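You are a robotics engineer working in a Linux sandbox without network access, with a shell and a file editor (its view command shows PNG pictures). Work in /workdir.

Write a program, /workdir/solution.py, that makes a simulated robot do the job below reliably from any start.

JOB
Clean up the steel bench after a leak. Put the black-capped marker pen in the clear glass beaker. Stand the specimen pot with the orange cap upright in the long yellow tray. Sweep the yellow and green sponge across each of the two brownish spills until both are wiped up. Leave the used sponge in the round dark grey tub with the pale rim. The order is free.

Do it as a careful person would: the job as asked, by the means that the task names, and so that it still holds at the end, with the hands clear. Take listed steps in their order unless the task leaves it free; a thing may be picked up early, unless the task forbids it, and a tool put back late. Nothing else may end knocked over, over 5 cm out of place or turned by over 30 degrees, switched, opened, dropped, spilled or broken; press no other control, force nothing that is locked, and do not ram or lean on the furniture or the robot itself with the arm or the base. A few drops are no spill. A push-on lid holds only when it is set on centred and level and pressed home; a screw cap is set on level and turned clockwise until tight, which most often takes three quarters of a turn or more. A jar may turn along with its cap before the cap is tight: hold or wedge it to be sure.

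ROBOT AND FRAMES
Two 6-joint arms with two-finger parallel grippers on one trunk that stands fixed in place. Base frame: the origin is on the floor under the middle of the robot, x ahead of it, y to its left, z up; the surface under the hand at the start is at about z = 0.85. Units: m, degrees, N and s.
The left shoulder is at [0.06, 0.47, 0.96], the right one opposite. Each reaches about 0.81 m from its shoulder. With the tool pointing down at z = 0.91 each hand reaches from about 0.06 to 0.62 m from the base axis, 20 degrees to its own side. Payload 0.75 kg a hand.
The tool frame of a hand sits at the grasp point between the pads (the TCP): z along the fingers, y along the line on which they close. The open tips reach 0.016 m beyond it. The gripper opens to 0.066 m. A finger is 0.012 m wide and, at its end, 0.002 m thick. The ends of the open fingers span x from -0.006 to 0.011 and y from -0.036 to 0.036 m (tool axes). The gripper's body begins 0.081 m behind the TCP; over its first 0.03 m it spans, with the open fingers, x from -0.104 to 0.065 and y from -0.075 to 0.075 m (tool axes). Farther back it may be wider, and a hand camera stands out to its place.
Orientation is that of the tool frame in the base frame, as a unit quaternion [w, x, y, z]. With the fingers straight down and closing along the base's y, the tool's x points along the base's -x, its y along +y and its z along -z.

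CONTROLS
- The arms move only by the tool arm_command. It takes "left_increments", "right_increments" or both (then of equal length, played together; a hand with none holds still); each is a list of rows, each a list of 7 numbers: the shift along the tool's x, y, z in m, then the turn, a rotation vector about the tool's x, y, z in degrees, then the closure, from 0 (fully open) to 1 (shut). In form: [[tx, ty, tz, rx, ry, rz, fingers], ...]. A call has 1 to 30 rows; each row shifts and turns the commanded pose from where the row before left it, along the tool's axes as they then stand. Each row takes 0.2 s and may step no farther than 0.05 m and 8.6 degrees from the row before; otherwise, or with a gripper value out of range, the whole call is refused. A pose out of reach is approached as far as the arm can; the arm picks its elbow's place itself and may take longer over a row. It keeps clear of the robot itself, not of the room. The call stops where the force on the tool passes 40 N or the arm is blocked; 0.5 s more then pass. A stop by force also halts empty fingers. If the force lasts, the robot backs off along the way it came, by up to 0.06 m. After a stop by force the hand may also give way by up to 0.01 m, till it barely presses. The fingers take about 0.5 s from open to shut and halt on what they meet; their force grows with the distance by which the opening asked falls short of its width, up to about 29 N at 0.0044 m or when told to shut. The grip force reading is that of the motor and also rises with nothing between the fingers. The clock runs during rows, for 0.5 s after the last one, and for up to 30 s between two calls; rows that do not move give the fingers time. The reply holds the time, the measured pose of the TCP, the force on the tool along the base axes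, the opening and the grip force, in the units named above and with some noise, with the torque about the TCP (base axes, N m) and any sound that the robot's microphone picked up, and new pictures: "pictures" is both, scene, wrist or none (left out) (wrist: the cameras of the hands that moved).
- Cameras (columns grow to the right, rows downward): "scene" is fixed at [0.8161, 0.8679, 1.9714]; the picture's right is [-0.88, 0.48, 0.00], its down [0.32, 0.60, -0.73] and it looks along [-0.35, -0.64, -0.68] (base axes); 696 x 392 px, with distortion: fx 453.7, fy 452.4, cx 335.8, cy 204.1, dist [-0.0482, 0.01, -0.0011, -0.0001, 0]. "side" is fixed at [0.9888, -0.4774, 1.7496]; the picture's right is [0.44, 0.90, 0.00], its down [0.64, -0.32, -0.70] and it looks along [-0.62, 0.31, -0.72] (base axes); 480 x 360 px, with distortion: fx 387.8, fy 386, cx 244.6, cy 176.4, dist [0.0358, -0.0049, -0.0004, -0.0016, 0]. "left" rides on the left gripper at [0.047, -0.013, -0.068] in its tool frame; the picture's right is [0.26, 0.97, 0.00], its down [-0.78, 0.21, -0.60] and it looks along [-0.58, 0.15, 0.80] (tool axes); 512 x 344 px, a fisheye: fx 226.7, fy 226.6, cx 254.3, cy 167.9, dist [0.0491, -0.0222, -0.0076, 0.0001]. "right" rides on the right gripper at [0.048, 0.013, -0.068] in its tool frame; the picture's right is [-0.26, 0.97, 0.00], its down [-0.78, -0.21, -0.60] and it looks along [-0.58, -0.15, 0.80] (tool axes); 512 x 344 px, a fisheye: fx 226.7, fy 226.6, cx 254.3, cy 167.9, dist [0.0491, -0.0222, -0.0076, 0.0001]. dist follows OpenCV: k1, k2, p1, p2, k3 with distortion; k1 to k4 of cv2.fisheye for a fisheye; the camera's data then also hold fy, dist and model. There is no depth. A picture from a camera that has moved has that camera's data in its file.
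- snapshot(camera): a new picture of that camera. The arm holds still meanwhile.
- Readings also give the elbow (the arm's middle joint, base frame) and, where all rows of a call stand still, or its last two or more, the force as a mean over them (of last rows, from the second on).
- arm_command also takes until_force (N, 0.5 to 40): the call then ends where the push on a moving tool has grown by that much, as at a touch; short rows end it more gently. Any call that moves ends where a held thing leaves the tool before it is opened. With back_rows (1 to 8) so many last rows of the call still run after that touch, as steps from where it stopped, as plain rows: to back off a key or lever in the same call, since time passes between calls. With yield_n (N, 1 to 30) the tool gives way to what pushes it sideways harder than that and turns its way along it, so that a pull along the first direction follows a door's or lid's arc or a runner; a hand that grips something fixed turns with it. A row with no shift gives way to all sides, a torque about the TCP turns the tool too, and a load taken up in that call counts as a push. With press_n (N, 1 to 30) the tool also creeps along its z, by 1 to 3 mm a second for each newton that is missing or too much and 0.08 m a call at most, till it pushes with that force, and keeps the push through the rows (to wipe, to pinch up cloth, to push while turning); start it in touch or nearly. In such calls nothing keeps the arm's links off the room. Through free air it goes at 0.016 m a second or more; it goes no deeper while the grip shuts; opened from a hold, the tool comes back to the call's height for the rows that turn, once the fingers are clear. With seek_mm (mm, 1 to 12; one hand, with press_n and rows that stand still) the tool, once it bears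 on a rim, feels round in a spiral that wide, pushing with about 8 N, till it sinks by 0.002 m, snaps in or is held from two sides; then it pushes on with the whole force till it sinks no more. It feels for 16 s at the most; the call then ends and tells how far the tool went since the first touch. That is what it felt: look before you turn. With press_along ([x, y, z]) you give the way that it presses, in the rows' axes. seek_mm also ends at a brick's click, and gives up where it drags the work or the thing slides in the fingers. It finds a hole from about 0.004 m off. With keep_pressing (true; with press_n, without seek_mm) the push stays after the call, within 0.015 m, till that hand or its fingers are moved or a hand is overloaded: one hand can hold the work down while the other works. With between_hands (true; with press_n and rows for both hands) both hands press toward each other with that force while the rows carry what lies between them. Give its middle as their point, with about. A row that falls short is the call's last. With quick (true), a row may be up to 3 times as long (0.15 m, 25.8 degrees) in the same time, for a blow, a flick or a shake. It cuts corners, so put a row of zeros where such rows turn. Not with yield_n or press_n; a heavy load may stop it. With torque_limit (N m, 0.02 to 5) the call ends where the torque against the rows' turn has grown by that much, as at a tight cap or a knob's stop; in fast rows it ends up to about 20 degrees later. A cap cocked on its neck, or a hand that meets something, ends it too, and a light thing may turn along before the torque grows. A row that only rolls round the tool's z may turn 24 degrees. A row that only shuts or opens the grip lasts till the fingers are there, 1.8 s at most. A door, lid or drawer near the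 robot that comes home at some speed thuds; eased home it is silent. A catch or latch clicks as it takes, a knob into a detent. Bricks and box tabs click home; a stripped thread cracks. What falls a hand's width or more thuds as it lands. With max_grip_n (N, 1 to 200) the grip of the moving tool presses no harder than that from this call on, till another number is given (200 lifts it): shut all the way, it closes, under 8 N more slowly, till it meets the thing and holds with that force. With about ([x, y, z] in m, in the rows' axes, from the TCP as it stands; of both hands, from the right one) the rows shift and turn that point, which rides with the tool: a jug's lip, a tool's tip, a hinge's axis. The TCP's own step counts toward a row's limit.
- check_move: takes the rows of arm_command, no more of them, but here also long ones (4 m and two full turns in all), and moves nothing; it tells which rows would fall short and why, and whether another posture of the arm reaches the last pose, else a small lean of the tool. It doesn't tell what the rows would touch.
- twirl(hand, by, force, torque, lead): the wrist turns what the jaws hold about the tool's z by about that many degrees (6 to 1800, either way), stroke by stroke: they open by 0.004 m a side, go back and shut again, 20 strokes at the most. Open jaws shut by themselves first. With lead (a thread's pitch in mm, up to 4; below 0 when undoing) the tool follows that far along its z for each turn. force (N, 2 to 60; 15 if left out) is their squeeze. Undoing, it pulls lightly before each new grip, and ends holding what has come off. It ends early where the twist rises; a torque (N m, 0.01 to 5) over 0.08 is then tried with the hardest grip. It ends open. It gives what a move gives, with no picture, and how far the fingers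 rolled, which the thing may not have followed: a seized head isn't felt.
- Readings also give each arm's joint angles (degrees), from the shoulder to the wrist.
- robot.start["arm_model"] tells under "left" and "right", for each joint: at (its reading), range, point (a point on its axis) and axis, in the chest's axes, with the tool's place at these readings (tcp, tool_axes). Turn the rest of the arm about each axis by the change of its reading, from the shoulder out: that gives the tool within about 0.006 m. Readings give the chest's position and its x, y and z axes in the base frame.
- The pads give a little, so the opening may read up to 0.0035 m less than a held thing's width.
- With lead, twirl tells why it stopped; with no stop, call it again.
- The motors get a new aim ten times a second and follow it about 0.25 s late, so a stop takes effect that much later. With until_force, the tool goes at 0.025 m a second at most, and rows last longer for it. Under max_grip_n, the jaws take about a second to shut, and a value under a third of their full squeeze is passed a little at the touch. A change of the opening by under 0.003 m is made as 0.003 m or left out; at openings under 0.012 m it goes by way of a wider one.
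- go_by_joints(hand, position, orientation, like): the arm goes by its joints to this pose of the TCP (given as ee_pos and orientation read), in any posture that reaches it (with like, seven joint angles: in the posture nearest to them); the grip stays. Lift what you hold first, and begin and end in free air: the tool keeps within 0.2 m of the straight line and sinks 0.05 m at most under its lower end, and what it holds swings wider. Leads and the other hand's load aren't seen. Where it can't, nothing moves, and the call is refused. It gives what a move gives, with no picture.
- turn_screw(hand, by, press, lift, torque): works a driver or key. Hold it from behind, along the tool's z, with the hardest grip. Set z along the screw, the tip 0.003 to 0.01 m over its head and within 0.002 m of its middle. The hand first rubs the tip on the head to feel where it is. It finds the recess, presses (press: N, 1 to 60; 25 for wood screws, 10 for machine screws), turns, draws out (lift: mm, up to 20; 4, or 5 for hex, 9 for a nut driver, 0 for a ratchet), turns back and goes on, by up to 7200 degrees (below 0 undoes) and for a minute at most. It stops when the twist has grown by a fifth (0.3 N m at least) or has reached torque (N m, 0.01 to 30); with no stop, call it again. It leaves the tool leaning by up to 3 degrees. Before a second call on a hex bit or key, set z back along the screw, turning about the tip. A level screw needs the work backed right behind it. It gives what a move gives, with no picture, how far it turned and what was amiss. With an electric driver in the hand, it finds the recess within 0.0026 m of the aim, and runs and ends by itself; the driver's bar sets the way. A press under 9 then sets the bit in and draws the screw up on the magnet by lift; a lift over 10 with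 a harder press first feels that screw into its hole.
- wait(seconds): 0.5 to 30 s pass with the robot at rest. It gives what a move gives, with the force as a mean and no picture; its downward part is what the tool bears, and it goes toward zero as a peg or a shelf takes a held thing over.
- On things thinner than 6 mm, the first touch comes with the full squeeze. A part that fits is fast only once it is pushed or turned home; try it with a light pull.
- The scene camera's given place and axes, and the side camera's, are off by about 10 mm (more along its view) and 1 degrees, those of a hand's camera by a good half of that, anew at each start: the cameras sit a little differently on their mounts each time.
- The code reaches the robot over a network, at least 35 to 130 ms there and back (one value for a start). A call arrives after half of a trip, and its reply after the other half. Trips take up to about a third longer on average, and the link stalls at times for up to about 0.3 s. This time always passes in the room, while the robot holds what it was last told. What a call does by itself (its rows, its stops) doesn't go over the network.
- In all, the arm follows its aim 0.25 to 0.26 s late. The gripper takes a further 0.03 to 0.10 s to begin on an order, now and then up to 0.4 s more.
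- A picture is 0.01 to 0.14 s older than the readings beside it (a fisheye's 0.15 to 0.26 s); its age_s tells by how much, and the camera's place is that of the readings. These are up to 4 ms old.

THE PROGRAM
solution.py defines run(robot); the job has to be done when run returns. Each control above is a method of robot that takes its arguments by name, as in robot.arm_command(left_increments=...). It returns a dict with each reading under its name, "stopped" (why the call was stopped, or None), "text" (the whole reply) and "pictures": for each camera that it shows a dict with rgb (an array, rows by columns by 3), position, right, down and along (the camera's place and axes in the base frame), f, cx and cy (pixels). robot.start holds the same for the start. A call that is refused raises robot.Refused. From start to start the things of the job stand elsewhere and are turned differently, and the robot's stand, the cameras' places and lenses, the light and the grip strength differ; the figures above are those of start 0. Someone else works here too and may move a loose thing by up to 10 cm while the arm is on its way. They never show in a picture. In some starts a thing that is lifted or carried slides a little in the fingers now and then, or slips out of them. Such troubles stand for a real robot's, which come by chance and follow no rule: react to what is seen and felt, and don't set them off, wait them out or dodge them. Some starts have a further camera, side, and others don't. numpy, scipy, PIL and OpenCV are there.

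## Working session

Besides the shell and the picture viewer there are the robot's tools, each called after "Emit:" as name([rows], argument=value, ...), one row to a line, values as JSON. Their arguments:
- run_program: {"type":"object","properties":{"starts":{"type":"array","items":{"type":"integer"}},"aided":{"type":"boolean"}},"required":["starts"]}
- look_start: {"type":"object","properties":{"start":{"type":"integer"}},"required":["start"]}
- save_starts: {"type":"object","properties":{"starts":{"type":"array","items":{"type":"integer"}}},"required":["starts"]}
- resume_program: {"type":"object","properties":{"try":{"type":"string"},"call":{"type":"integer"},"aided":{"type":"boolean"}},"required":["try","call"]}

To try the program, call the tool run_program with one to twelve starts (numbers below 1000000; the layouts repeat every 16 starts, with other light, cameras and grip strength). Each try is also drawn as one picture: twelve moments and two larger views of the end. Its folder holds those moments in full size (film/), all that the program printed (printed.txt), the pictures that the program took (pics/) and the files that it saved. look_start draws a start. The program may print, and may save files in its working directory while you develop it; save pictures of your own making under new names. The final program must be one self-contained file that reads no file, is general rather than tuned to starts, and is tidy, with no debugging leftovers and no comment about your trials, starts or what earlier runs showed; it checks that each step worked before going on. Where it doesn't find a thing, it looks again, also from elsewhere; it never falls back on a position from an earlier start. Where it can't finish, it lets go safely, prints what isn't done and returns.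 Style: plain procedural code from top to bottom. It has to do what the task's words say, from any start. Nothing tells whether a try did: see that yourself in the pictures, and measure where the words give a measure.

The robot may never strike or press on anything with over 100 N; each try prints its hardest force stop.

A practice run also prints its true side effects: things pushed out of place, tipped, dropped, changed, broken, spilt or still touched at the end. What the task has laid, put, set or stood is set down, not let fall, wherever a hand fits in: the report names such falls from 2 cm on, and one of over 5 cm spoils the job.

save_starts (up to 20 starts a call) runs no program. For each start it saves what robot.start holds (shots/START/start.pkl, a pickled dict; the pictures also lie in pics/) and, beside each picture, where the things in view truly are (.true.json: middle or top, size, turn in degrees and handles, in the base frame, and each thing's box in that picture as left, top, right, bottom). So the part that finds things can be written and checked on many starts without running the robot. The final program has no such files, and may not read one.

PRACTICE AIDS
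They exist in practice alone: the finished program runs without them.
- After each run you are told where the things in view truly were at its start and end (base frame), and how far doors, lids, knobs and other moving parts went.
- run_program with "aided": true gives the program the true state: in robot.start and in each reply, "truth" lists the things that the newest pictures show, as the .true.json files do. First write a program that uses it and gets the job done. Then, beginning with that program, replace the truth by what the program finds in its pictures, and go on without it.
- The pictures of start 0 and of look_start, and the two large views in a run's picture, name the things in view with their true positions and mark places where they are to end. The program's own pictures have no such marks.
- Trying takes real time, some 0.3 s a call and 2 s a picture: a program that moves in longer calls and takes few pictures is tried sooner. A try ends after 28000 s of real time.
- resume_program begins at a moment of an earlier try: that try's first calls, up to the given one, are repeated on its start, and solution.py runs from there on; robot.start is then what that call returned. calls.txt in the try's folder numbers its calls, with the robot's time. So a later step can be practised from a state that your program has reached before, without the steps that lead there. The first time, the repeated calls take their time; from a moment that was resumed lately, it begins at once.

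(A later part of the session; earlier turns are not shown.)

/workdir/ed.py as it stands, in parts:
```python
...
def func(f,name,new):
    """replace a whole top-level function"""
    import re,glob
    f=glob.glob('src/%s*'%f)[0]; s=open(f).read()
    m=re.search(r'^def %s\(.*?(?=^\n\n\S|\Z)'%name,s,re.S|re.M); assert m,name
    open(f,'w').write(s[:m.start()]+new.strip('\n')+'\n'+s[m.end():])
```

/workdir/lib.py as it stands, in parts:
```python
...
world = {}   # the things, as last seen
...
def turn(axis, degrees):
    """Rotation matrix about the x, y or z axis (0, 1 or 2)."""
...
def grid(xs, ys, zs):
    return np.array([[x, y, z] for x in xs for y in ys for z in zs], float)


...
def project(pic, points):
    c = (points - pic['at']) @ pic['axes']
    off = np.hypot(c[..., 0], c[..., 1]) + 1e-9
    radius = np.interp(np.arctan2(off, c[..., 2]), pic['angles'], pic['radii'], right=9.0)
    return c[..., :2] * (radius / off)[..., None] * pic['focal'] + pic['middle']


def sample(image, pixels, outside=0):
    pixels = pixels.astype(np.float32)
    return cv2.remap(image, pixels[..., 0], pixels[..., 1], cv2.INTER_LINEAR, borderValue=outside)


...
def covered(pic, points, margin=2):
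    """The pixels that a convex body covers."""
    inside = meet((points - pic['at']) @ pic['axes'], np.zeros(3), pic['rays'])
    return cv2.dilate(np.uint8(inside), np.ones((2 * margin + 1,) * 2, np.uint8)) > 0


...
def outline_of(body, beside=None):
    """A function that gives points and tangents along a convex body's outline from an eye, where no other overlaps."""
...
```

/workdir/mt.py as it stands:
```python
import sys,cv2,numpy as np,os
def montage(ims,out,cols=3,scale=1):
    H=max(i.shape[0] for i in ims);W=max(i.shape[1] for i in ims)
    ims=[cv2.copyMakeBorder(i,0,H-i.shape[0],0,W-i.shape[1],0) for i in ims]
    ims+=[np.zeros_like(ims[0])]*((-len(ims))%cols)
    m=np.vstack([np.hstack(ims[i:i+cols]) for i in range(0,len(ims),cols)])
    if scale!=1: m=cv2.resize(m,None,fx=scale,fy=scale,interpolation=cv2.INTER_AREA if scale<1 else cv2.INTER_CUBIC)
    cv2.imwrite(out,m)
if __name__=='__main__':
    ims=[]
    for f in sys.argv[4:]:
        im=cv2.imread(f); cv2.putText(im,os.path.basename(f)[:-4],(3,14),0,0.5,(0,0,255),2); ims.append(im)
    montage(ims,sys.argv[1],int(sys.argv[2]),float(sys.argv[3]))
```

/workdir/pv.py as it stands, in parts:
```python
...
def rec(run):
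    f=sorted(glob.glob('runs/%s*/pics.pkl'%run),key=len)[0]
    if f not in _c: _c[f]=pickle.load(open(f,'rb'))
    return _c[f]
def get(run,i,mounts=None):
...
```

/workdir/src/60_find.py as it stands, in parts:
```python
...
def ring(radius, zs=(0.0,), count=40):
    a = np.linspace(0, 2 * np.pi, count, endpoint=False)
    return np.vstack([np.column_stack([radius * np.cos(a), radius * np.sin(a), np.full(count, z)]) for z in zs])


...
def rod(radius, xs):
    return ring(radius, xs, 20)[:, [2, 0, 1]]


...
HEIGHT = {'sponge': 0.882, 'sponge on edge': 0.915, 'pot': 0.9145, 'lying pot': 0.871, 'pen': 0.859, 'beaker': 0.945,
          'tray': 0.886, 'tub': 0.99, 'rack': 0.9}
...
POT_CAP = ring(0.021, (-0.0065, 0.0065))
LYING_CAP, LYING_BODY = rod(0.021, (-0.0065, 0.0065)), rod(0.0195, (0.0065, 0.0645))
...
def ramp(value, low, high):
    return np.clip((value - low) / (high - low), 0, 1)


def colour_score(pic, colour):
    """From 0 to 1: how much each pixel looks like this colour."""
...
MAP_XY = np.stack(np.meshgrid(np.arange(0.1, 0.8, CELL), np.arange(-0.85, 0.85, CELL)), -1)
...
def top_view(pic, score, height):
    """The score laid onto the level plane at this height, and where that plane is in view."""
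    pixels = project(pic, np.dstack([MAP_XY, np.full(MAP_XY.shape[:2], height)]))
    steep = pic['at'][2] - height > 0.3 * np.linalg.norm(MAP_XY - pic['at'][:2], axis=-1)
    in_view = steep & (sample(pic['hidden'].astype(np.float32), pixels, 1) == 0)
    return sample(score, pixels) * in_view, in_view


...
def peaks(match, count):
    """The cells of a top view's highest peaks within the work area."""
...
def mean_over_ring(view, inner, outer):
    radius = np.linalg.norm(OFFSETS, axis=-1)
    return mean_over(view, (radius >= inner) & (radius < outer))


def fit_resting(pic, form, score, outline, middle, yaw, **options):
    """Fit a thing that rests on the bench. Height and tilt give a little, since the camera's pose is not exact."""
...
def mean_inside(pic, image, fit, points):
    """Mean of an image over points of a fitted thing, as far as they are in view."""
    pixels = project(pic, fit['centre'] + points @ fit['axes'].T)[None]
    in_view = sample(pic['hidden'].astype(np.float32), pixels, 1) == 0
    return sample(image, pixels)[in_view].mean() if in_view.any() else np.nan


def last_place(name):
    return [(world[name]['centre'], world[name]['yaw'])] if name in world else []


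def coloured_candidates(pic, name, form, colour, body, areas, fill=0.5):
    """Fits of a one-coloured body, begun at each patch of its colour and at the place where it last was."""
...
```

```bash
cd /workdir && cat src/90_job.py; cat t16.py t17.py exp.py expbase.py debug.py build.sh ed.py sm.sh lg.sh
```

```text
# ---------------------------------------------------------------- the pot into the tray

def tray_path(held, tray, option):
    """Two poses to look from, and the pose at which the pot stands in the tray."""
    centre = tray['centre'] + option['shift'] * along(tray['yaw']) + (HEIGHT['pot'] + 0.004 - HEIGHT['tray']) * UP
    rest = pose_with(held, centre, tray['yaw'] + option['turn'], lean_for(held['axes'][:, 2]))
    return [shifted(rest, up=0.04, back=0.06), shifted(rest, up=0.044), rest]


def tray_options(hand, held):
    """The hand stands a little askew to the tray, so that its camera sees both long edges past the pot."""
    blocks, options = obstacles(['pot', 'tray']), []
    for shift in (-0.07, -0.035, 0.0, 0.035, 0.07):
        for t in range(0, 360, 20):
            option = {'shift': shift, 'turn': t}
            path = tray_path(held, world['tray'], option)
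            cost = strain(hand, path, blocks, OPEN, load_points(held)) + 20 * abs(shift) + abs(abs(wrap(t, 180)) - 40) / 20
            options.append((cost, path[0], option))
    return options


def stand_pot_in_tray():
    hand = nearest_hand(locate('tray')['centre'])
    held = take(hand, 'pot', lambda h, held: min(option[0] for option in tray_options(h, held)))
    option = go_to_best(hand, tray_options(hand, held))
    path = home_in(hand, 'tray', lambda tray: tray_path(held, tray, option))
    if lower(hand, shifted(path[2], up=0.022)):
        raise Trouble('the pot met the rim of the tray')
    set_down(hand, path[2])
    let_go(hand)
    move_through(hand, [shifted(tcp(hand), back=0.09)])


def within_tray(pot):
    return footprint_gap(pot['centre'], block(world['tray']['centre'], 0, 0, (0.117, 0.0275), world['tray']['yaw'])) < -0.005


def pot_is_in_tray():
    if holder('pot') or 'tray' not in world or not within_tray(locate('pot')):
        return False
    if confirmed('tray', lambda pic: refresh(pic, 'pot') and within_tray(world['pot'])):
        return True
    world['pot']['lost'] = True
    return False


# ---------------------------------------------------------------- the pen into the beaker

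def beaker_path(held, beaker, option):
    """Two poses to look from, then the pen's low end just inside the beaker, then on its floor."""
    down = held['axes'][:, 0] * np.sign(held['axes'][:, 0] @ (held['centre'] - [0, 0, 0.01]))
    end = dict(held, centre=held['centre'] + 0.0675 * down)
    lean = lean_for(-down) + option['tilt']
    foot = 0.044 * np.tan(np.radians(option['tilt'])) * along(option['heading']) - 0.087 * UP
    return [pose_with(end, beaker['centre'] + offset, option['heading'], lean)
            for offset in (0.045 * UP, 0.018 * UP, -0.012 * UP, foot)]


def beaker_options(hand, held):
    blocks, options = obstacles(['pen', 'beaker']), []
    if np.linalg.norm(held['centre']) < 0.035:
        return [(np.inf, None, None)]
    for heading in range(0, 360, 15):
        for tilt in (0, 8, 16):
            option = {'heading': heading, 'tilt': tilt}
            path = beaker_path(held, world['beaker'], option)
            cost = strain(hand, path + [shifted(path[-1], back=0.07)], blocks) + abs(tilt - 8) / 8
            options.append((cost, path[0], option))
    return options


def put_pen_in_beaker():
    hand = nearest_hand(locate('beaker')['centre'])
    held = take(hand, 'pen', lambda h, held: min(option[0] for option in beaker_options(h, held)))
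    option = go_to_best(hand, beaker_options(hand, held))
    path = home_in(hand, 'beaker', lambda beaker: beaker_path(held, beaker, option))
    if lower(hand, path[2]):
        raise Trouble('the pen met the rim of the beaker')
    set_down(hand, path[3])
    let_go(hand)
    world['pen']['lost'] = world['beaker']['filled'] = True
    move_through(hand, [shifted(tcp(hand), back=0.07), shifted(tcp(hand), back=0.07, up=0.07)])


def pen_leans_in_beaker(pic):
    for yaw in range(0, 360, 45):
        for tilt in (-62, 118):
            centre = world['beaker']['centre'] + 0.011 * along(yaw) - 0.025 * UP
            fit = fit_outline(pic, colour_score(pic, 'dark'), pen_outline, centre, turn(2, yaw) @ turn(1, tilt),
                              [0.008, 0.008, 0.004, 8, 8, 8], (16, 9, 6, 3, 2), 0.18)
            if fit['support'] > 0.7 and fit['in_view'] > 0.5 and looks_like_pen(pic, fit):
                return True
    return False


def pen_is_in_beaker():
    return is_inside('pen', 'beaker', pen_leans_in_beaker)


# ---------------------------------------------------------------- wiping

def clear_arc(hand, held, radius, bearings, twist):
    """The longest run of poses that carries the sponge round the shoulder over these bearings, clear of the things."""
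    lean, blocks, load = lean_for(held['axes'][:, 2]), obstacles(['sponge']), load_points(held)
    runs = [[]]
    for angle in np.arange(bearings.min() - 1.5 / radius, bearings.max() + 2 / radius, 0.5 / radius):
        centre = np.r_[(SHOULDER[hand] + radius * along(angle))[:2], HEIGHT[held['form']]]
        pose = pose_with(held, centre, angle + twist, lean)
        if clearance(hand, [pose], blocks, GRIP[held['form']]['shut'], load) > 0.012:
            runs[-1].append(pose)
        else:
            runs.append([])
    return max(runs, key=len)


def swept(held, arc, points):
    """Which of the points the middle part of the sponge passes over."""
    under = [np.abs((points - (place + axes @ held['centre'])[:2]) @ (axes @ held['axes'])[:2, :2]) for place, axes in arc]
    return (np.array(under) < [0.036, 0.015]).all(-1).any(0)


def strokes(hand, held, points):
    """Arcs side by side that cover the points, and their cost. The hand turns for what it can't get at otherwise."""
    arcs, total, count = [], 0.0, len(points)
    for twist in (0, -40, 40, -80, 80):
        offsets = points - SHOULDER[hand][:2]
        radii, wiped = np.linalg.norm(offsets, axis=1), np.zeros(len(points), bool)
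        width = 0.035 - 0.02 * abs(twist) / 80
        half = max(np.ptp(radii) / 2 - 0.6 * width, 0.008)
        for radius in (radii.min() + radii.max()) / 2 + np.linspace(-half, half, 2 + int(half / width)):
            arc = clear_arc(hand, held, radius, bearing(offsets.T), twist)
            if len(arc) > 2 and swept(held, arc, points).any():
                arcs.append(arc)
                total += min(strain(hand, arc[:1], []), 8) + abs(twist) / 40
                wiped |= swept(held, arc, points)
        points = points[~wiped]
        if not len(points):
            break
    return arcs, total + 40 * len(points) / count


def wipe(hand, points):
    """Press the sponge lightly on the bench and sweep it to and fro along each arc."""
    for arc in strokes(hand, rig[hand]['held'], points)[0]:
        go(hand, shifted(arc[0], up=0.03))
        set_down(hand, arc[0])
        depth = tcp(hand)[0][2] - arc[0][0][2] - 0.004
        poses = [shifted(pose, up=depth) for pose in arc[:-1:2] + arc[-1:]]
        for stroke in (poses, poses[-2::-1], poses[1:], poses[-2::-1]):
            move(hand, stroke, pressing=True)
        move_through(hand, [shifted(poses[0], up=0.035)])


def remains(hand, spill):
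    """The points at which pictures from different sides still show something of a spill."""
    unseen = points = np.column_stack([spill, np.full(len(spill), BENCH)])[::5]
    left = [spill[:0]]
    for count in range(5):
        pic = look_at(hand, points if count < 2 else unseen, 0.15, tcp(hand)[0] if count else None)
        left += [p['points'] for p in stains(pic, 0.3, 0.00002) if np.linalg.norm(spill - p['middle'], axis=1).min() < 0.03]
        glare = pic['rgb'].min(-1) > max(0.97 * pic['rgb'].max(), 200)
        unseen = unseen[sample(np.float32(pic['hidden'] | glare), project(pic, unseen)[None], 1)[0] > 0]
        if count and len(unseen) < 0.03 * len(points):
            break
    return np.vstack(left)


def wipe_spills():
    """One pass over what is left of each spill, by the nearer arm, the left one first."""
    spills = sorted([spill for spill in world['spills'] if len(spill['left'])], key=lambda spill: -spill['left'][0, 1])
    for hand in HANDS:
        mine = [spill for spill in spills if nearest_hand(spill['points'].mean(0)) == hand]
        if mine:
            take(hand, 'sponge', lambda h, held: sum(strokes(h, held, spill['left'][::3])[1] for spill in mine))
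        for spill in mine:
            wipe(hand, spill['left'])
            spill['left'] = remains(hand, spill['points'])


def spills_are_wiped():
    return len(world['spills']) == 2 and not any(len(spill['left']) for spill in world['spills'])


# ---------------------------------------------------------------- the sponge into the tub

def tub_path(tub, heading):
    """Two poses to look from, then the lowest pose in the tub's mouth at which the hand still clears its rim."""
    return [(tub['centre'] + 0.008 * along(heading) + up * UP, tool_axes(heading, 0)) for up in (0.09, 0.06, -0.07)]


def tub_options(hand):
    blocks, options = obstacles(['sponge', 'tub']), []
    for heading in range(0, 360, 15):
        path = tub_path(world['tub'], heading)
        cost = strain(hand, path, blocks) + abs(wrap(heading - bearing(path[0][0] - SHOULDER[hand]))) / 90
        options.append((cost, path[0], heading))
    return options


def leave_sponge_in_tub():
    hand = nearest_hand(locate('tub')['centre'])
    take(hand, 'sponge', lambda h, held: 0.0)
    heading = go_to_best(hand, tub_options(hand))
    path = home_in(hand, 'tub', lambda tub: tub_path(tub, heading))
    move_through(hand, [shifted(path[2], up=0.02)])
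    lower(hand, path[2])
    shed_sponge(hand)
    world['sponge']['lost'] = True
    move_through(hand, [path[0]])


def sponge_lies_in_tub(pic):
    """Green or yellow shows on the tub's floor, and not between the fingers."""
    score = np.maximum(colour_score(pic, 'green'), colour_score(pic, 'yellow')) > 0.5
    mouth = covered(pic, world['tub']['centre'] + TUB_MOUTH, 0)
    return (score & mouth).sum() > 0.03 * mouth.sum() and score.mean() < 0.12


def sponge_is_in_tub():
    return is_inside('sponge', 'tub', sponge_lies_in_tub)


# ---------------------------------------------------------------- the job

def look_round():
    pics = survey(SURE)
    world['spills'] = find_spills(pics)
    world['front'] = min([world[name]['centre'][0] for name in SURE if name in world], default=0.3) + 0.02


def all_is_seen():
    return all(name in world for name in SURE) and len(world['spills']) == 2


def back_off():
    """After trouble: open a hand that has lost its load, and lift both hands clear."""
    for hand in HANDS:
        if rig[hand]['held'] and not grips(hand):
            name = rig[hand]['held']['name']
            let_go(hand)
            world[name]['lost'] = True
        place, axes = tcp(hand)
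        if place[2] < 1.05:
            polar = to_polar(hand, (place, axes))
            low = within_reach(hand, polar + [0, 0, 0.05, 0, 0])
            high = within_reach(hand, polar + [0, 0, max(0.1, 1.03 - place[2]), 0, 0])
            follow(hand, swing(hand, [polar, low, high]))


def attempt(is_done, step, tries=6):
    """Repeat a step until its check holds."""
    for count in range(tries + 1):
        try:
            if is_done():
                return True
            if count < tries:
                step()
        except Trouble as trouble:
            print('Trouble:', trouble)
            rig['shunned'].append(rig['chosen'])
            back_off()
    return False


def hands_are_empty():
    return not any(rig[hand]['held'] for hand in HANDS)


def empty_hands():
    for hand in HANDS:
        if rig[hand]['held']:
            spots = free_spots(rig[hand]['held']['name'], hand)
            put_on_bench(hand, [(0.1 * rank, spot) for rank, spot in enumerate(spots)])


def hands_are_parked():
    return all(np.linalg.norm(tcp(hand)[0] - PARK[hand][0]) < 0.03 for hand in HANDS)


def park_hands():
    for hand in HANDS:
        go(hand, PARK[hand])


def run(robot):
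    rig.update(robot=robot, reply=robot.start, shunned=[], chosen=PARK['left'], surveys=0)
    for hand in HANDS:
        rig[hand] = {'lag': np.array([0, -0.3, -0.2, 0, -0.4, 0]), 'closure': 0.0, 'held': None,
                     'mount': (np.zeros(3), np.eye(3)), 'measured': False}
    world.clear()
    world['spills'] = []
    attempt(all_is_seen, look_round, 3)

    steps = [('standing the pot in the tray', pot_is_in_tray, stand_pot_in_tray),
             ('putting the pen in the beaker', pen_is_in_beaker, put_pen_in_beaker),
             ('wiping up the spills', spills_are_wiped, wipe_spills),
             ('leaving the sponge in the tub', sponge_is_in_tub, leave_sponge_in_tub)]
    if 'sponge' in world and 'beaker' in world and apart(world['sponge'], world['beaker']) < 0.18:
        steps.append(steps.pop(1))     # sticking out of the beaker, the pen would bar the way to the sponge
    done = {words: False for words, _, _ in steps}

    # The second round checks everything once more and redoes what is amiss. Until then the sponge waits for the wiping.
    for last_round in (False, True) if 'rack' in world else ():
        for words, is_done, step in steps:
            if last_round or step is not leave_sponge_in_tub or spills_are_wiped():
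                done[words] = attempt(is_done, step)
            if not done[words]:
                attempt(hands_are_empty, empty_hands, 3)
    attempt(hands_are_parked, park_hands, 3)
    for words in done:
        if not done[words]:
            print('Not done:', words)
import numpy as np,lib as S
from pv import get,rec
from ev import draw
from mt import montage
TR={'024_start1':(5,[0.478,-0.077],180),'024_start11':(8,[0.333,-0.045],90),'024_start5':(8,[0.297,-0.051],94)}
ims=[]
for run,(i0,xy,yaw) in TR.items():
    for i in range(i0,len(rec(run))):
        p=get(run,i); S.world.pop('pot')
        fs=[f for f in S.candidates(p,'pot') if f['support']>(0.45 if f['form']!='pot' else 0.85)]
        fs=[max([f for f in fs if f['form']==k],key=lambda f:f['support']) for k in set(f['form'] for f in fs)]
        print(run[9:],i,p['tag'].split()[2],' | '.join('%s %s %.0f s%.2f v%.2f'%(f['form'],((f['centre']-np.r_[xy,S.HEIGHT[f['form']]])*1e3).round().astype(int).tolist(),S.wrap(f['yaw']-yaw),f['support'],f['in_view']) for f in fs))
        if i in (i0,i0+1,i0+3,i0+5): ims.append(draw(p,[('pot',f) for f in fs]))
montage(ims,'v/a.png',4,1)
import numpy as np,lib as S,cv2
from pv import get,rec
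from ev import draw
from mt import montage
TR={'024_start1':([5,7,8],[0.478,-0.077],180),'024_start11':([8,11,14,16],[0.333,-0.045],90),'024_start5':([8,11,15],[0.297,-0.051],94)}
ims=[];sc=[]
for run,(idx,xy,yaw) in TR.items():
    for i in idx:
        p=get(run,i); S.world.pop('pot')
        fs=sorted([f for f in S.candidates(p,'pot') if f['form']!='pot'],key=lambda f:-f['support'])[:1]
        u=S.project(p,np.r_[xy,0.871]+0.03*S.along(yaw)).astype(int); x0=max(u[0]-65,0); y0=max(u[1]-65,0)
        ims.append(draw(p,[('pot',f) for f in fs],3)[3*y0:3*y0+390,3*x0:3*x0+390])
        s=S.colour_score(p,'vivid')[y0:y0+130,x0:x0+130]; sc.append(cv2.cvtColor(cv2.resize(np.uint8(np.clip(s,0,1)*255),(390,390)),cv2.COLOR_GRAY2BGR))
montage(ims[:5]+sc[:5]+ims[5:]+sc[5:],'v/a.png',5,0.8)
def pot_truth():
    r = rig['robot'].snapshot(camera='scene')
    return [(t['name'], t.get('centre'), t.get('yaw'), t.get('tilt')) for t in r['truth'] if t['name'] in ('specimen pot', 'pot cap')]
def experiment(robot):
    setup(robot, ['left'])
    h = 'left'
    for tilt in (0, 40, 50):
        pick(h, 'pot', rated_grasps(h, 'pot', world['pot'], lambda h, held: 0))
        place, axes = tcp(h); heading, lean = heading_and_lean(axes)
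        move_through(h, [(place + [0.03, 0.0, 0.0], tool_axes(heading, lean - tilt))])
        let_go(h); rig['reply'] = robot.wait(seconds=3)
        move_through(h, [shifted(tcp(h), up=0.06)])
        t = pot_truth(); print(tilt, t)
        c = [x[1] for x in t if x[0] == 'specimen pot' and x[1][1] < 0.4][0]
        world['pot'] = resting('pot', np.array(c), 0)
        if c[2] < 0.878: break
    point = np.r_[c[:2], BENCH]
    look_at(h, point + ring(0.09, count=12), 0.24)
    look_at(h, point + ring(0.09, count=12), 0.24, tcp(h)[0])
    for hd in (-120, -90, -60, -30, 0):
        for lean, back in ((40, 0.11), (20, 0.07)):
            pose = shifted((np.r_[c[:2], 0.88], tool_axes(hd, lean)), back=back)
            try:
                if strain(h, [pose], obstacles()) < 20: go(h, pose); look(h)
            except Trouble as e: print(e)
    sweep('right'); fixed_pictures()
    print(pot_truth())
NAMES={'sponge':'sponge','pot':'specimen pot','pen':'marker pen','beaker':'lab beaker','tray':'drip tray','tub':'waste tub'}
def setup(robot, hands=HANDS):
    rig.update(robot=robot, reply=robot.start, shunned=[], chosen=PARK['left'], surveys=0)
    for hand in HANDS:
        rig[hand] = {'lag': np.array([0, -0.3, -0.2, 0, -0.4, 0]), 'closure': 0.0, 'held': None, 'mount': (np.zeros(3), np.eye(3)), 'measured': False}
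    world.clear(); world.update(spills=[], wiped=0)
    for t in robot.start['truth'][::-1]: _T[t['name']] = t
    for n, tn in NAMES.items():
        t = _T[tn]; c = t.get('centre') or t['top']
        world[n] = {'form': n, 'centre': np.r_[c[:2], HEIGHT[n]], 'yaw': t.get('yaw', 0.0) * (n in SYMMETRY), 'doubt': 0.01}
    world['rack'] = {'form': 'rack', 'centre': np.r_[world['pot']['centre'][:2] + [0.28, 0.3], 0.9], 'yaw': 90, 'doubt': 0.001}
    world['front'] = world['pot']['centre'][0] + 0.02
    pics = []
    for h in hands:
        SURVEY[h] = SURVEY[h][:3 if h == 'right' else 2]
        pics += sweep(h)
    agree('sponge', pics)
    world['spills'] = find_spills(pics)
    return pics
def truth(name):
    r = rig['robot'].snapshot(camera='scene')
    return [(t.get('centre'), t.get('yaw')) for t in r['truth'] if t['name'] == NAMES[name]]
def state(h): return 'tcp %s w %.4f g %.1f F %s' % (_r(tcp(h)[0]), opening(h), rig['reply'][h + '_grasp_force'], rig['reply'][h + '_contact_force'])
def run(robot):
    try: experiment(robot)
    finally: pickle.dump(_pics, open('pics.pkl', 'wb'))
def bare(robot):
    rig.update(robot=robot, reply=robot.start, shunned=[], chosen=PARK['left'], surveys=0)
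    for hand in HANDS:
        rig[hand] = {'lag': np.array([0, -0.3, -0.2, 0, -0.4, 0]), 'closure': 0.0, 'held': None, 'mount': (np.zeros(3), np.eye(3)), 'measured': False}
    world.clear(); world.update(spills=[], wiped=0)
def corners(h):
    r = rig['robot'].snapshot(camera='scene')
    place, axes = tcp(h)
    heading = heading_and_lean(axes)[0]
    for t in r['truth']:
        if t['name'] == 'sponge':
            c = np.array(t['corners'] + [t['centre']])
            return 'z %.3f top %.3f ' % (t['centre'][2], t['top_z']) + str(np.round(1000 * (c - place) @ turn(2, heading)).astype(int).tolist()).replace(' ', '')
_wrap('sponge_clings', after=lambda r, t, h: _p('  truly', corners(h)))
import pickle, time, traceback, copy
np.set_printoptions(linewidth=200, suppress=True, precision=4)
_log = open('log.txt', 'w'); _pics = []; _T = {}
def _p(*a):
    print('%6.1f' % rig['reply']['time_s'], *a, file=_log, flush=True)
def _r(x): return np.round(np.asarray(x, float), 4).tolist()
def _wrap(name, before=None, after=None):
    f = globals()[name]
    def g(*a, **k):
        if before: before(*a, **k)
        t = time.process_time(); r = f(*a, **k)
        if after: after(r, time.process_time() - t, *a, **k)
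        return r
    g.__name__ = name; globals()[name] = g
def _pose(p): return '%s hl %s' % (_r(p[0]), np.round(heading_and_lean(p[1])).tolist())
def _thing(t): return t and '%s yaw %.0f sup %.2f view %.2f' % (_r(t['centre']), t['yaw'], t.get('support', 0), t.get('in_view', 0))
_snap = snapshot
def snapshot(camera):
    rig['reply'] = rig['robot'].wait(seconds=0.5)
    r = rig['robot'].snapshot(camera=camera)
    for t in r.get('truth', []): _T[t['name']] = t
    raw = r['pictures'][camera]
    _pics.append(dict(camera=camera, raw={k: v for k, v in raw.items() if k != 'rgb'}, png=cv2.imencode('.png', raw['rgb'])[1], reply={k: v for k, v in rig['reply'].items() if k != 'pictures'},
                      world=copy.deepcopy(world), arms={h: copy.deepcopy({k: v for k, v in rig[h].items() if k != 'view'}) for h in HANDS}, truth=dict(_T)))
    _p('  pic', len(_pics) - 1, camera)
    return read_picture(raw)
_wrap('agree', after=lambda r, t, n, pics: _p('agree', n, _thing(world.get(n)), '%.1fs' % t))
_wrap('find_spills', after=lambda r, t, pics: _p('spills', [(_r(s['points'].mean(0)), len(s['points']) * 4) for s in r]))
_wrap('refresh', after=lambda r, t, pic, target: _p('  update', target, _thing(r), 'tcp', pic['hand'] and _pose(tcp(pic['hand']))))
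_wrap('go', before=lambda h, p: _p('go', h, _pose(p)))
_wrap('route', after=lambda r, t, *a: (r[1] < 0.012 or t > 2) and _p('  route room %.3f n %d %.1fs' % (r[1], len(r[0]), t)))
_wrap('go_to_best', after=lambda r, t, h, o: _p('  chose', r, 'cost %.1f' % min(x[0] for x in o)))
_wrap('lower', after=lambda r, t, h, p: _p('  lower', r, 'at', _r(tcp(h)[0]), 'goal', _r(p[0]), 'F', rig['reply'][h + '_contact_force']))
_wrap('command', after=lambda r, t, h, rows, **k: r and _p('  STOP', h, r, 'w', opening(h), rig['reply'][h + '_grasp_force']))
_wrap('set_fingers', after=lambda r, t, h, *a: _p('  fingers', h, a, opening(h), rig['reply'][h + '_grasp_force']))
_wrap('measure_load', after=lambda r, t, h, pic: _p('  load', _r(rig[h]['held']['centre']), _r(rig[h]['held']['axes'][:, 0]), 'w', opening(h), rig['reply'][h + '_grasp_force']))
_wrap('pick', before=lambda h, n, o: _p('PICK', h, n, _thing(world[n]), '%.1f' % o[0][0]))
_wrap('put_on_bench', before=lambda h, s: _p('PUT', h, len(s), _thing(min(s, key=lambda x: x[0])[1]) if s else None))
_wrap('wipe', before=lambda h, s: _p('WIPE', h, _r(s.mean(0)), len(s) * 4))
_wrap('remains', after=lambda r, t, h, s: _p('  remains', len(r) and (_r(r.mean(0)), len(r) * 4)))
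_wrap('find_again', before=lambda n: _p('FIND', n))
_wrap('back_off', before=lambda: _p('TROUBLE', traceback.format_exc().strip().splitlines()[-1]))
_wrap('attempt', before=lambda d, s, *a: _p('STEP', s.__name__), after=lambda r, t, d, s, *a: _p('END', s.__name__, r, 'cpu %.0f real %.0f' % (t, time.time() - _t0)))
_t0 = time.time()
_wrap('confirmed', after=lambda r, t, n, test: _p('  confirmed', n, r))
_wrap('sponge_clings', after=lambda r, t, h: _p('  clings', r))
_run = run
def run(robot):
    try: _run(robot)
    finally: pickle.dump(_pics, open('pics.pkl', 'wb'))
#!/bin/bash
cd /workdir; python3 - "$@" <<'P'
import glob,sys
parts=[open(f).read().strip('\n') for f in sorted(glob.glob('src/*.py'))]
open('lib.py','w').write('\n\n\n'.join(parts)+'\n')
open('solution.py','w').write('\n\n\n'.join(parts+[open(f).read().strip('\n') for f in sys.argv[1:]])+'\n')
P
def sub(f,a,b):
    f=f if '/' in f or f.endswith('.py') else [x for x in __import__('glob').glob('src/%s*'%f)][0]
    s=open(f).read(); assert s.count(a)==1,(f,a,s.count(a)); open(f,'w').write(s.replace(a,b))
def func(f,name,new):
    """replace a whole top-level function"""
    import re,glob
    f=glob.glob('src/%s*'%f)[0]; s=open(f).read()
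    m=re.search(r'^def %s\(.*?(?=^\n\n\S|\Z)'%name,s,re.S|re.M); assert m,name
    open(f,'w').write(s[:m.start()]+new.strip('\n')+'\n'+s[m.end():])
#!/bin/bash
# sm.sh RUN : summary of each try of a run
for d in runs/$1_*; do echo "== $d"; W=${W:-110} ./lg.sh $(basename $d) 0 9999 | grep -E "WIPE|remains|TROUBLE|PUT|PICK|FIND|END.*False|agree.*None|confirmed.*False|clings True" | sed 's/ yaw.*//' | tr '\n' ';' | sed 's/; /;/g'; echo; tail -1 $d/log.txt; done
#!/bin/bash
# lg.sh RUN from to : compact log
awk -v a=$2 -v b=$3 '$1>=a && $1<=b' $(ls -d runs/$1* | awk "{print length, \$0}" | sort -n | head -1 | cut -d" " -f2)/log.txt | sed 's/<run_path>.Trouble: //; s/stopped in row \([0-9]*\) (.* hand): the held thing left the tool; the commanded pose is now the measured one/left-tool r\1/; s/ sup 0.00 view 0.00//; s/\([0-9]\.[0-9][0-9][0-9]\)[0-9]*/\1/g; s/, /,/g; s/\.0\([],]\)/\1/g' | tr -s ' ' | awk '/ pic /{p=" (p"$3")";next} /left-tool/{n++;next} / load /&&!ENVIRON["L"]{next} {print $0 p (n?" ["n" stops]":""); p="";n=0}' | cut -c1-${W:-140}
```

```bash
cd /workdir && cat > t18.py <<'E'
import numpy as np,lib as S,cv2
from pv import get,rec
TR={'024_start1':(5,[0.478,-0.077],180),'024_start11':(8,[0.333,-0.045],90),'024_start5':(8,[0.297,-0.051],94)}
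for run,(i0,xy,yaw) in TR.items():
    for i in range(i0,len(rec(run))):
        p=get(run,i); S.world.pop('pot')
        vivid=S.colour_score(p,'vivid')
        dark = np.float32(S.ramp(p['rgb'][..., 2], 150, 90) * S.ramp(p['rgb'][..., 0], 200, 160))
        band, body = S.grid([-0.003, 0.002], [-0.008, 0.0, 0.008], [0.02]), S.grid([0.025, 0.04, 0.055], [-0.01, 0.0, 0.01], [0.0])
        outline, spans = S.outline_of(S.LYING_CAP, S.LYING_BODY), (16, 10, 6, 3, 2) if p['hand'] else (5, 3, 2)
        f=S.fit_resting(p,'lying pot',vivid,outline,np.r_[xy,0.871],yaw,reaches=spans,contrast=0.2)
        hsv=cv2.cvtColor(p['rgb'],cv2.COLOR_RGB2HSV)
        print(run[9:],i,p['tag'].split()[2][:1],'s%.2f v%.2f'%(f['support'],f['in_view']),'band %.2f dark %.2f'%(S.mean_inside(p,vivid,f,band),S.mean_inside(p,dark,f,body)),'hsv',[round(float(S.mean_inside(p,np.ascontiguousarray(hsv[...,k]),f,band)),2) for k in range(3)], 'or %.2f'%S.mean_inside(p,S.colour_score(p,'orange'),f,band))
E
python3 t18.py 2>&1 | paste - - | cut -c1-220; python3 t17.py
```

```text
1 5 l s0.83 v1.00 band 0.45 dark 0.92 hsv [31.36, 0.41, 239.42] or 0.94	1 6 l s0.86 v1.00 band 0.57 dark 0.93 hsv [27.93, 0.47, 238.99] or 0.97
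1 7 l s0.87 v1.00 band 0.79 dark 0.89 hsv [25.09, 0.58, 239.96] or 1.00	1 8 l s0.87 v1.00 band 0.47 dark 0.98 hsv [30.23, 0.43, 238.51] or 0.90
1 9 l s0.86 v1.00 band 0.57 dark 0.96 hsv [22.86, 0.48, 237.68] or 0.93	1 10 r s0.00 v0.00 band nan dark nan hsv [nan, nan, nan] or nan
1 11 r s0.79 v1.00 band 0.29 dark 0.96 hsv [23.86, 0.37, 233.85] or 0.70	1 12 r s0.83 v1.00 band 0.70 dark 0.94 hsv [21.39, 0.53, 235.46] or 1.00
1 13 s s0.88 v1.00 band 0.61 dark 0.96 hsv [19.14, 0.5, 216.21] or 0.96	1 14 s s1.00 v1.00 band 0.89 dark 0.99 hsv [18.47, 0.65, 214.39] or 1.00
11 8 l s0.87 v1.00 band 0.49 dark 0.95 hsv [26.73, 0.44, 245.95] or 0.91	11 9 l s0.96 v1.00 band 0.59 dark 1.00 hsv [23.62, 0.49, 243.36] or 0.92
11 10 l s0.80 v1.00 band 0.80 dark 0.95 hsv [22.16, 0.59, 242.2] or 0.99	11 11 l s0.84 v1.00 band 0.88 dark 0.45 hsv [20.65, 0.64, 246.23] or 1.00
11 12 l s0.78 v1.00 band 0.86 dark 1.00 hsv [19.26, 0.62, 232.6] or 1.00	11 13 l s0.86 v1.00 band 0.84 dark 1.00 hsv [23.06, 0.61, 244.74] or 1.00
11 14 l s0.86 v1.00 band 0.40 dark 0.77 hsv [28.14, 0.39, 243.5] or 0.91	11 15 l s0.87 v1.00 band 0.68 dark 0.89 hsv [23.65, 0.53, 244.74] or 0.99
11 16 l s0.84 v1.00 band 0.36 dark 0.92 hsv [26.65, 0.38, 243.81] or 0.79	11 17 l s0.87 v1.00 band 0.98 dark 1.00 hsv [17.92, 0.7, 221.19] or 1.00
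11 18 l s0.98 v1.00 band 0.57 dark 0.59 hsv [23.6, 0.48, 243.85] or 0.81	11 19 l s0.92 v1.00 band 0.96 dark 1.00 hsv [18.36, 0.69, 233.69] or 1.00
11 20 r s0.00 v1.00 band 0.00 dark 0.84 hsv [24.73, 0.14, 162.58] or 0.08	11 21 r s0.74 v1.00 band 0.77 dark 0.68 hsv [21.25, 0.58, 238.23] or 1.00
11 22 r s0.66 v0.55 band 0.84 dark 0.13 hsv [21.03, 0.62, 220.63] or 0.98	11 23 s s0.00 v1.00 band 0.01 dark 0.84 hsv [16.79, 0.59, 110.4] or 0.59
11 24 s s0.73 v1.00 band 0.74 dark 1.00 hsv [17.23, 0.58, 190.73] or 0.99	5 8 l s0.83 v1.00 band 0.91 dark 0.78 hsv [19.16, 0.65, 245.4] or 1.00
5 9 l s0.90 v1.00 band 0.72 dark 1.00 hsv [21.2, 0.55, 249.53] or 0.98	5 10 l s0.69 v1.00 band 0.85 dark 0.67 hsv [16.83, 0.63, 221.37] or 0.98
5 11 l s0.80 v1.00 band 0.97 dark 0.16 hsv [18.2, 0.69, 241.83] or 1.00	5 12 l s0.76 v1.00 band 0.90 dark 0.84 hsv [18.18, 0.65, 237.64] or 1.00
5 13 l s0.82 v1.00 band 0.95 dark 0.86 hsv [19.86, 0.67, 248.54] or 1.00	5 14 l s0.86 v1.00 band 0.50 dark 0.59 hsv [25.46, 0.45, 246.85] or 0.89
5 15 l s0.86 v1.00 band 0.90 dark 0.93 hsv [20.48, 0.64, 250.54] or 1.00	5 16 l s0.86 v1.00 band 0.54 dark 0.96 hsv [24.28, 0.47, 250.93] or 0.90
5 17 l s0.82 v1.00 band 0.96 dark 1.00 hsv [17.36, 0.68, 215.93] or 1.00	5 18 l s0.87 v1.00 band 0.61 dark 0.91 hsv [21.04, 0.5, 251.38] or 0.78
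5 19 l s0.90 v1.00 band 0.91 dark 1.00 hsv [18.33, 0.66, 247.54] or 1.00	5 20 r s1.00 v1.00 band 0.69 dark 0.34 hsv [21.7, 0.53, 220.14] or 1.00
5 21 r s1.00 v1.00 band 0.58 dark 0.69 hsv [23.03, 0.48, 233.2] or 0.97	5 22 r s0.00 v0.00 band nan dark nan hsv [nan, nan, nan] or nan
5 23 s s0.81 v1.00 band 0.59 dark 0.44 hsv [18.07, 0.56, 182.5] or 0.89	5 24 s s0.68 v1.00 band 0.00 dark 0.90 hsv [22.64, 0.36, 105.08] or 0.13
```

View /workdir/v/a.png

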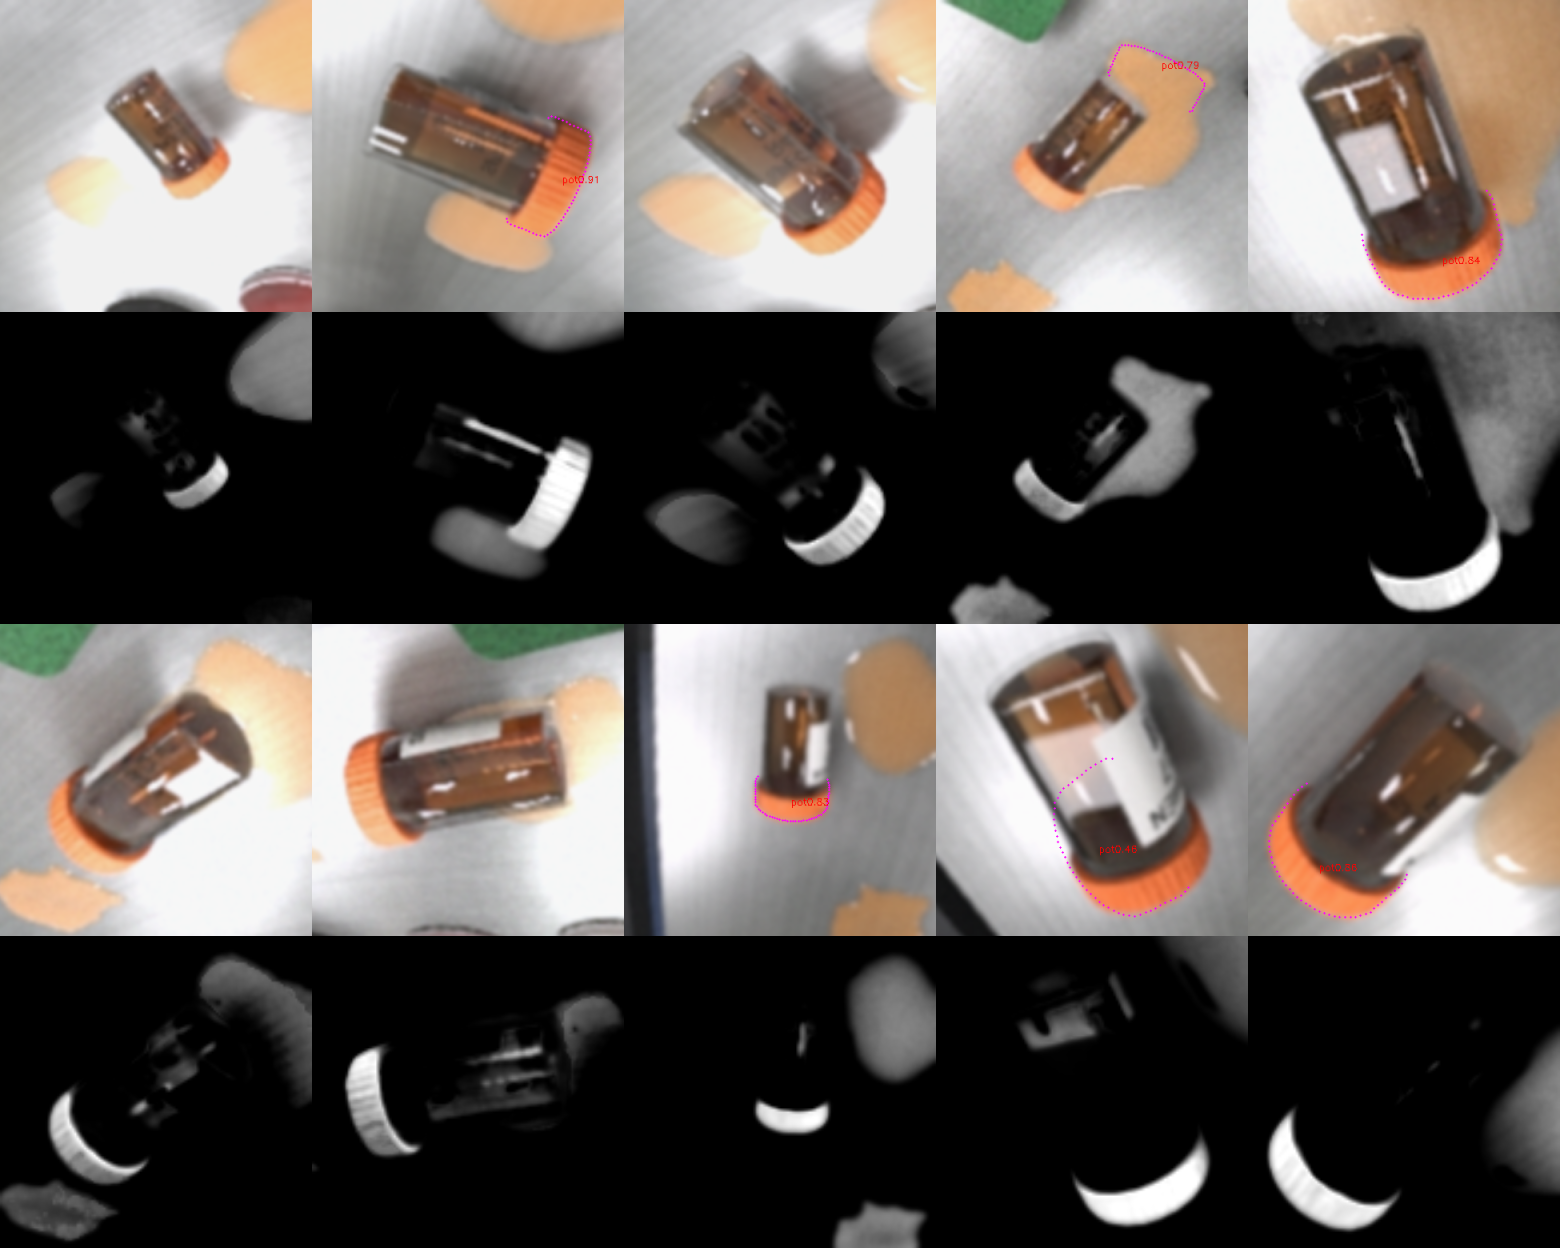

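```bash
cd /workdir && python3 - <<'E'
from ed import *
func('60','pot_candidates','''
def pot_candidates(pic):
    """The pot is known by its orange cap. If it has fallen over, its dark body lies beside that."""
    fits = coloured_candidates(pic, 'pot', 'pot', 'orange', POT_CAP, (0.0006, 0.006))
    if any(f['support'] > 0.93 and f['in_view'] > 0.8 for f in fits):
        return fits
    vivid = colour_score(pic, 'vivid')
    cap = cv2.dilate(np.float32(ramp(vivid, 0.65, 0.85)), np.ones((5, 5), np.uint8))
    dark = np.float32(ramp(pic['rgb'][..., 2], 150, 90) * ramp(pic['rgb'][..., 0], 200, 160))
    band, body = rod(0.02, [0.0])[2:9], grid([0.02, 0.035, 0.055], [-0.012, 0.0, 0.012], [0.005])
    seeds = last_place('pot') if world.get('pot', {}).get('form') == 'lying pot' else []
    for cell in peaks(mean_over_ring(top_view(pic, cap, HEIGHT['lying pot'] + 0.01)[0], 0, 0.018), 2):
        middle = np.r_[MAP_XY[cell], HEIGHT['lying pot']]
        darkness = [mean_inside(pic, dark, {'centre': middle, 'axes': turn(2, yaw)}, body) for yaw in range(0, 360, 20)]
        seeds += [(middle, yaw) for yaw in 20 * np.argsort(-np.nan_to_num(darkness))[:6]]
    outline, spans = outline_of(LYING_CAP, LYING_BODY), (16, 10, 6, 3, 2) if pic['hand'] else (5, 3, 2)
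    lying = [fit_resting(pic, 'lying pot', vivid, outline, middle, yaw, reaches=spans, contrast=0.2) for middle, yaw in seeds]
    return fits + [f for f in lying if mean_inside(pic, cap, f, band) > 0.3 and mean_inside(pic, dark, f, body) > 0.2]
''')
E
./build.sh debug.py && python3 t16.py | cut -c1-110 | paste - -
```

```text
1 5 left 	1 6 left lying pot [6, -4, 2] -1 s0.88 v1.00
1 7 left lying pot [-2, -1, -2] -6 s0.89 v1.00	1 8 left lying pot [-3, -4, -1] -9 s0.87 v1.00
1 9 left lying pot [-3, -4, 5] -8 s0.86 v1.00	1 10 right pot [-30, -144, -4] -161 s1.00 v0.54
1 11 right 	1 12 right lying pot [2, -11, 3] 1 s0.87 v1.00
1 13 scene lying pot [0, -20, 0] -3 s0.92 v1.00	1 14 side pot [19, -17, 0] 24 s0.96 v1.00
11 8 left 	11 9 left lying pot [-2, -2, -4] 6 s0.96 v1.00
11 10 left lying pot [2, 1, 4] 4 s0.80 v1.00	11 11 left lying pot [1, 4, 6] 1 s0.84 v1.00
11 12 left lying pot [1, 6, 7] 4 s0.80 v1.00	11 13 left lying pot [0, 4, 7] 2 s0.88 v1.00
11 14 left lying pot [0, 0, 3] 6 s0.88 v1.00	11 15 left lying pot [-2, 1, 4] 4 s0.92 v1.00
11 16 left lying pot [-3, 1, 1] 4 s0.86 v1.00	11 17 left lying pot [-3, 1, 4] 5 s0.87 v1.00
11 18 left lying pot [13, -3, -11] 7 s0.98 v1.00	11 19 left lying pot [-2, -1, 3] 4 s0.92 v1.00
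11 20 right pot [-11, 19, -7] -10 s0.99 v1.00	11 21 right lying pot [-16, 25, 11] -1 s0.87 v1.00
11 22 right lying pot [-11, 34, -1] 179 s0.86 v0.56	11 23 scene lying pot [13, 18, 0] -45 s0.77 v1.00
11 24 side lying pot [2, 16, 0] -5 s0.87 v1.00	5 8 left lying pot [8, 5, 1] 3 s0.83 v1.00
5 9 left lying pot [5, -8, 5] 3 s0.92 v1.00	5 10 left lying pot [1, 5, -7] 3 s0.71 v1.00
5 11 left lying pot [3, 2, -2] 1 s0.80 v1.00	5 12 left lying pot [-1, 3, -3] -0 s0.76 v1.00
5 13 left lying pot [1, 1, 1] 3 s0.84 v1.00	5 14 left lying pot [-3, -5, 2] 0 s0.86 v1.00
5 15 left lying pot [0, -1, 2] 3 s0.86 v1.00	5 16 left lying pot [1, -13, 0] -1 s0.88 v1.00
5 17 left lying pot [0, -3, 4] 4 s0.82 v1.00	5 18 left lying pot [1, -8, 5] 5 s0.88 v1.00
5 19 left lying pot [0, -6, 5] -0 s0.94 v1.00	5 20 right pot [12, -36, -14] -31 s0.94 v1.00
5 21 right lying pot [13, -1, -3] -3 s1.00 v1.00	5 22 right 
5 23 scene lying pot [5, 2, 0] 12 s0.83 v1.00	5 24 side pot [450, 675, 0] 40 s1.00 v1.00
```

```bash
cd /workdir && cat > t18.py <<'E'
import numpy as np,lib as S,cv2
from pv import get,rec
TR={'024_start1':([5,11,13],[0.478,-0.077],180),'024_start11':([8,14,16],[0.333,-0.045],90),'024_start5':([8,14],[0.297,-0.051],94)}
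for run,(idx,xy,yaw) in TR.items():
    for i in idx:
        p=get(run,i); S.world.pop('pot')
        vivid=S.colour_score(p,'vivid')
        outline, spans = S.outline_of(S.LYING_CAP, S.LYING_BODY), (16, 10, 6, 3, 2) if p['hand'] else (5, 3, 2)
        f=S.fit_resting(p,'lying pot',vivid,outline,np.r_[xy,0.871],yaw,reaches=spans,contrast=0.2)
        band=S.rod(0.02,[0.0])[1:10]
        px=S.project(p,f['centre']+band@f['axes'].T)[None]
        hsv=cv2.cvtColor(p['rgb'],cv2.COLOR_RGB2HSV)
        print(run[9:],i,np.round(S.sample(cv2.dilate(vivid,np.ones((5,5),np.uint8)),px)[0],2), np.round(S.sample(cv2.erode(np.where(vivid>0.3,hsv[...,0],99).astype(np.float32),np.ones((5,5),np.uint8)),px)[0]))
        m=S.covered(p,f['centre']+S.ring(0.03,(-0.03,0.03)),3)
        o=cv2.erode(np.uint8((vivid>0.3)&~m),np.ones((5,5),np.uint8))>0
        print('   others',np.round(np.percentile(vivid[o],[50,90,99]),2),np.round(np.percentile(hsv[...,0][o],[1,10,50])))
E
python3 t18.py
```

```text
1 5 [0.55 0.62 0.6  0.58 0.55 0.62 0.74 0.9  0.97] [20. 20. 24. 26. 27. 27. 26. 22. 17.]
   others [0.51 0.54 0.54] [29. 30. 32.]
1 11 [0.72 0.72 0.66 0.48 0.44 0.52 0.69 0.73 0.73] [18. 18. 21. 22. 23. 23. 20. 18. 17.]
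   others [0.38 0.41 0.42] [29. 30. 30.]
1 13 [0.77 0.74 0.74 0.76 0.81 0.84 0.84 0.84 0.84] [18. 18. 18. 18. 17. 17. 17. 16. 16.]
   others [0.63 0.64 0.64] [29. 29. 29.]
11 8 [0.81 0.79 0.67 0.55 0.58 0.61 0.66 0.73 0.79] [20. 21. 24. 26. 25. 25. 23. 22. 21.]
   others [0.56 0.61 0.63] [28. 28. 29.]
11 14 [0.84 0.85 0.72 0.57 0.53 0.6  0.81 0.86 0.65] [22. 23. 24. 26. 27. 25. 21. 16. 14.]
   others [0.36 0.4  0.42] [28. 29. 30.]
11 16 [0.92 0.9  0.71 0.6  0.48 0.54 0.84 0.87 0.53] [20. 22. 25. 26. 27. 25. 20. 15. 15.]
   others [0.36 0.96 1.  ] [21. 21. 30.]
5 8 [0.88 0.9  0.93 0.92 0.95 1.   1.   1.   0.97] [13. 14. 18. 19. 19. 19. 18. 16. 16.]
   others [0.47 0.51 0.56] [28. 28. 29.]
5 14 [0.93 0.9  0.77 0.7  0.66 0.72 0.81 0.88 0.74] [20. 22. 24. 24. 25. 24. 20. 15. 13.]
   others [0.35 0.36 0.37] [28. 28. 28.]
```

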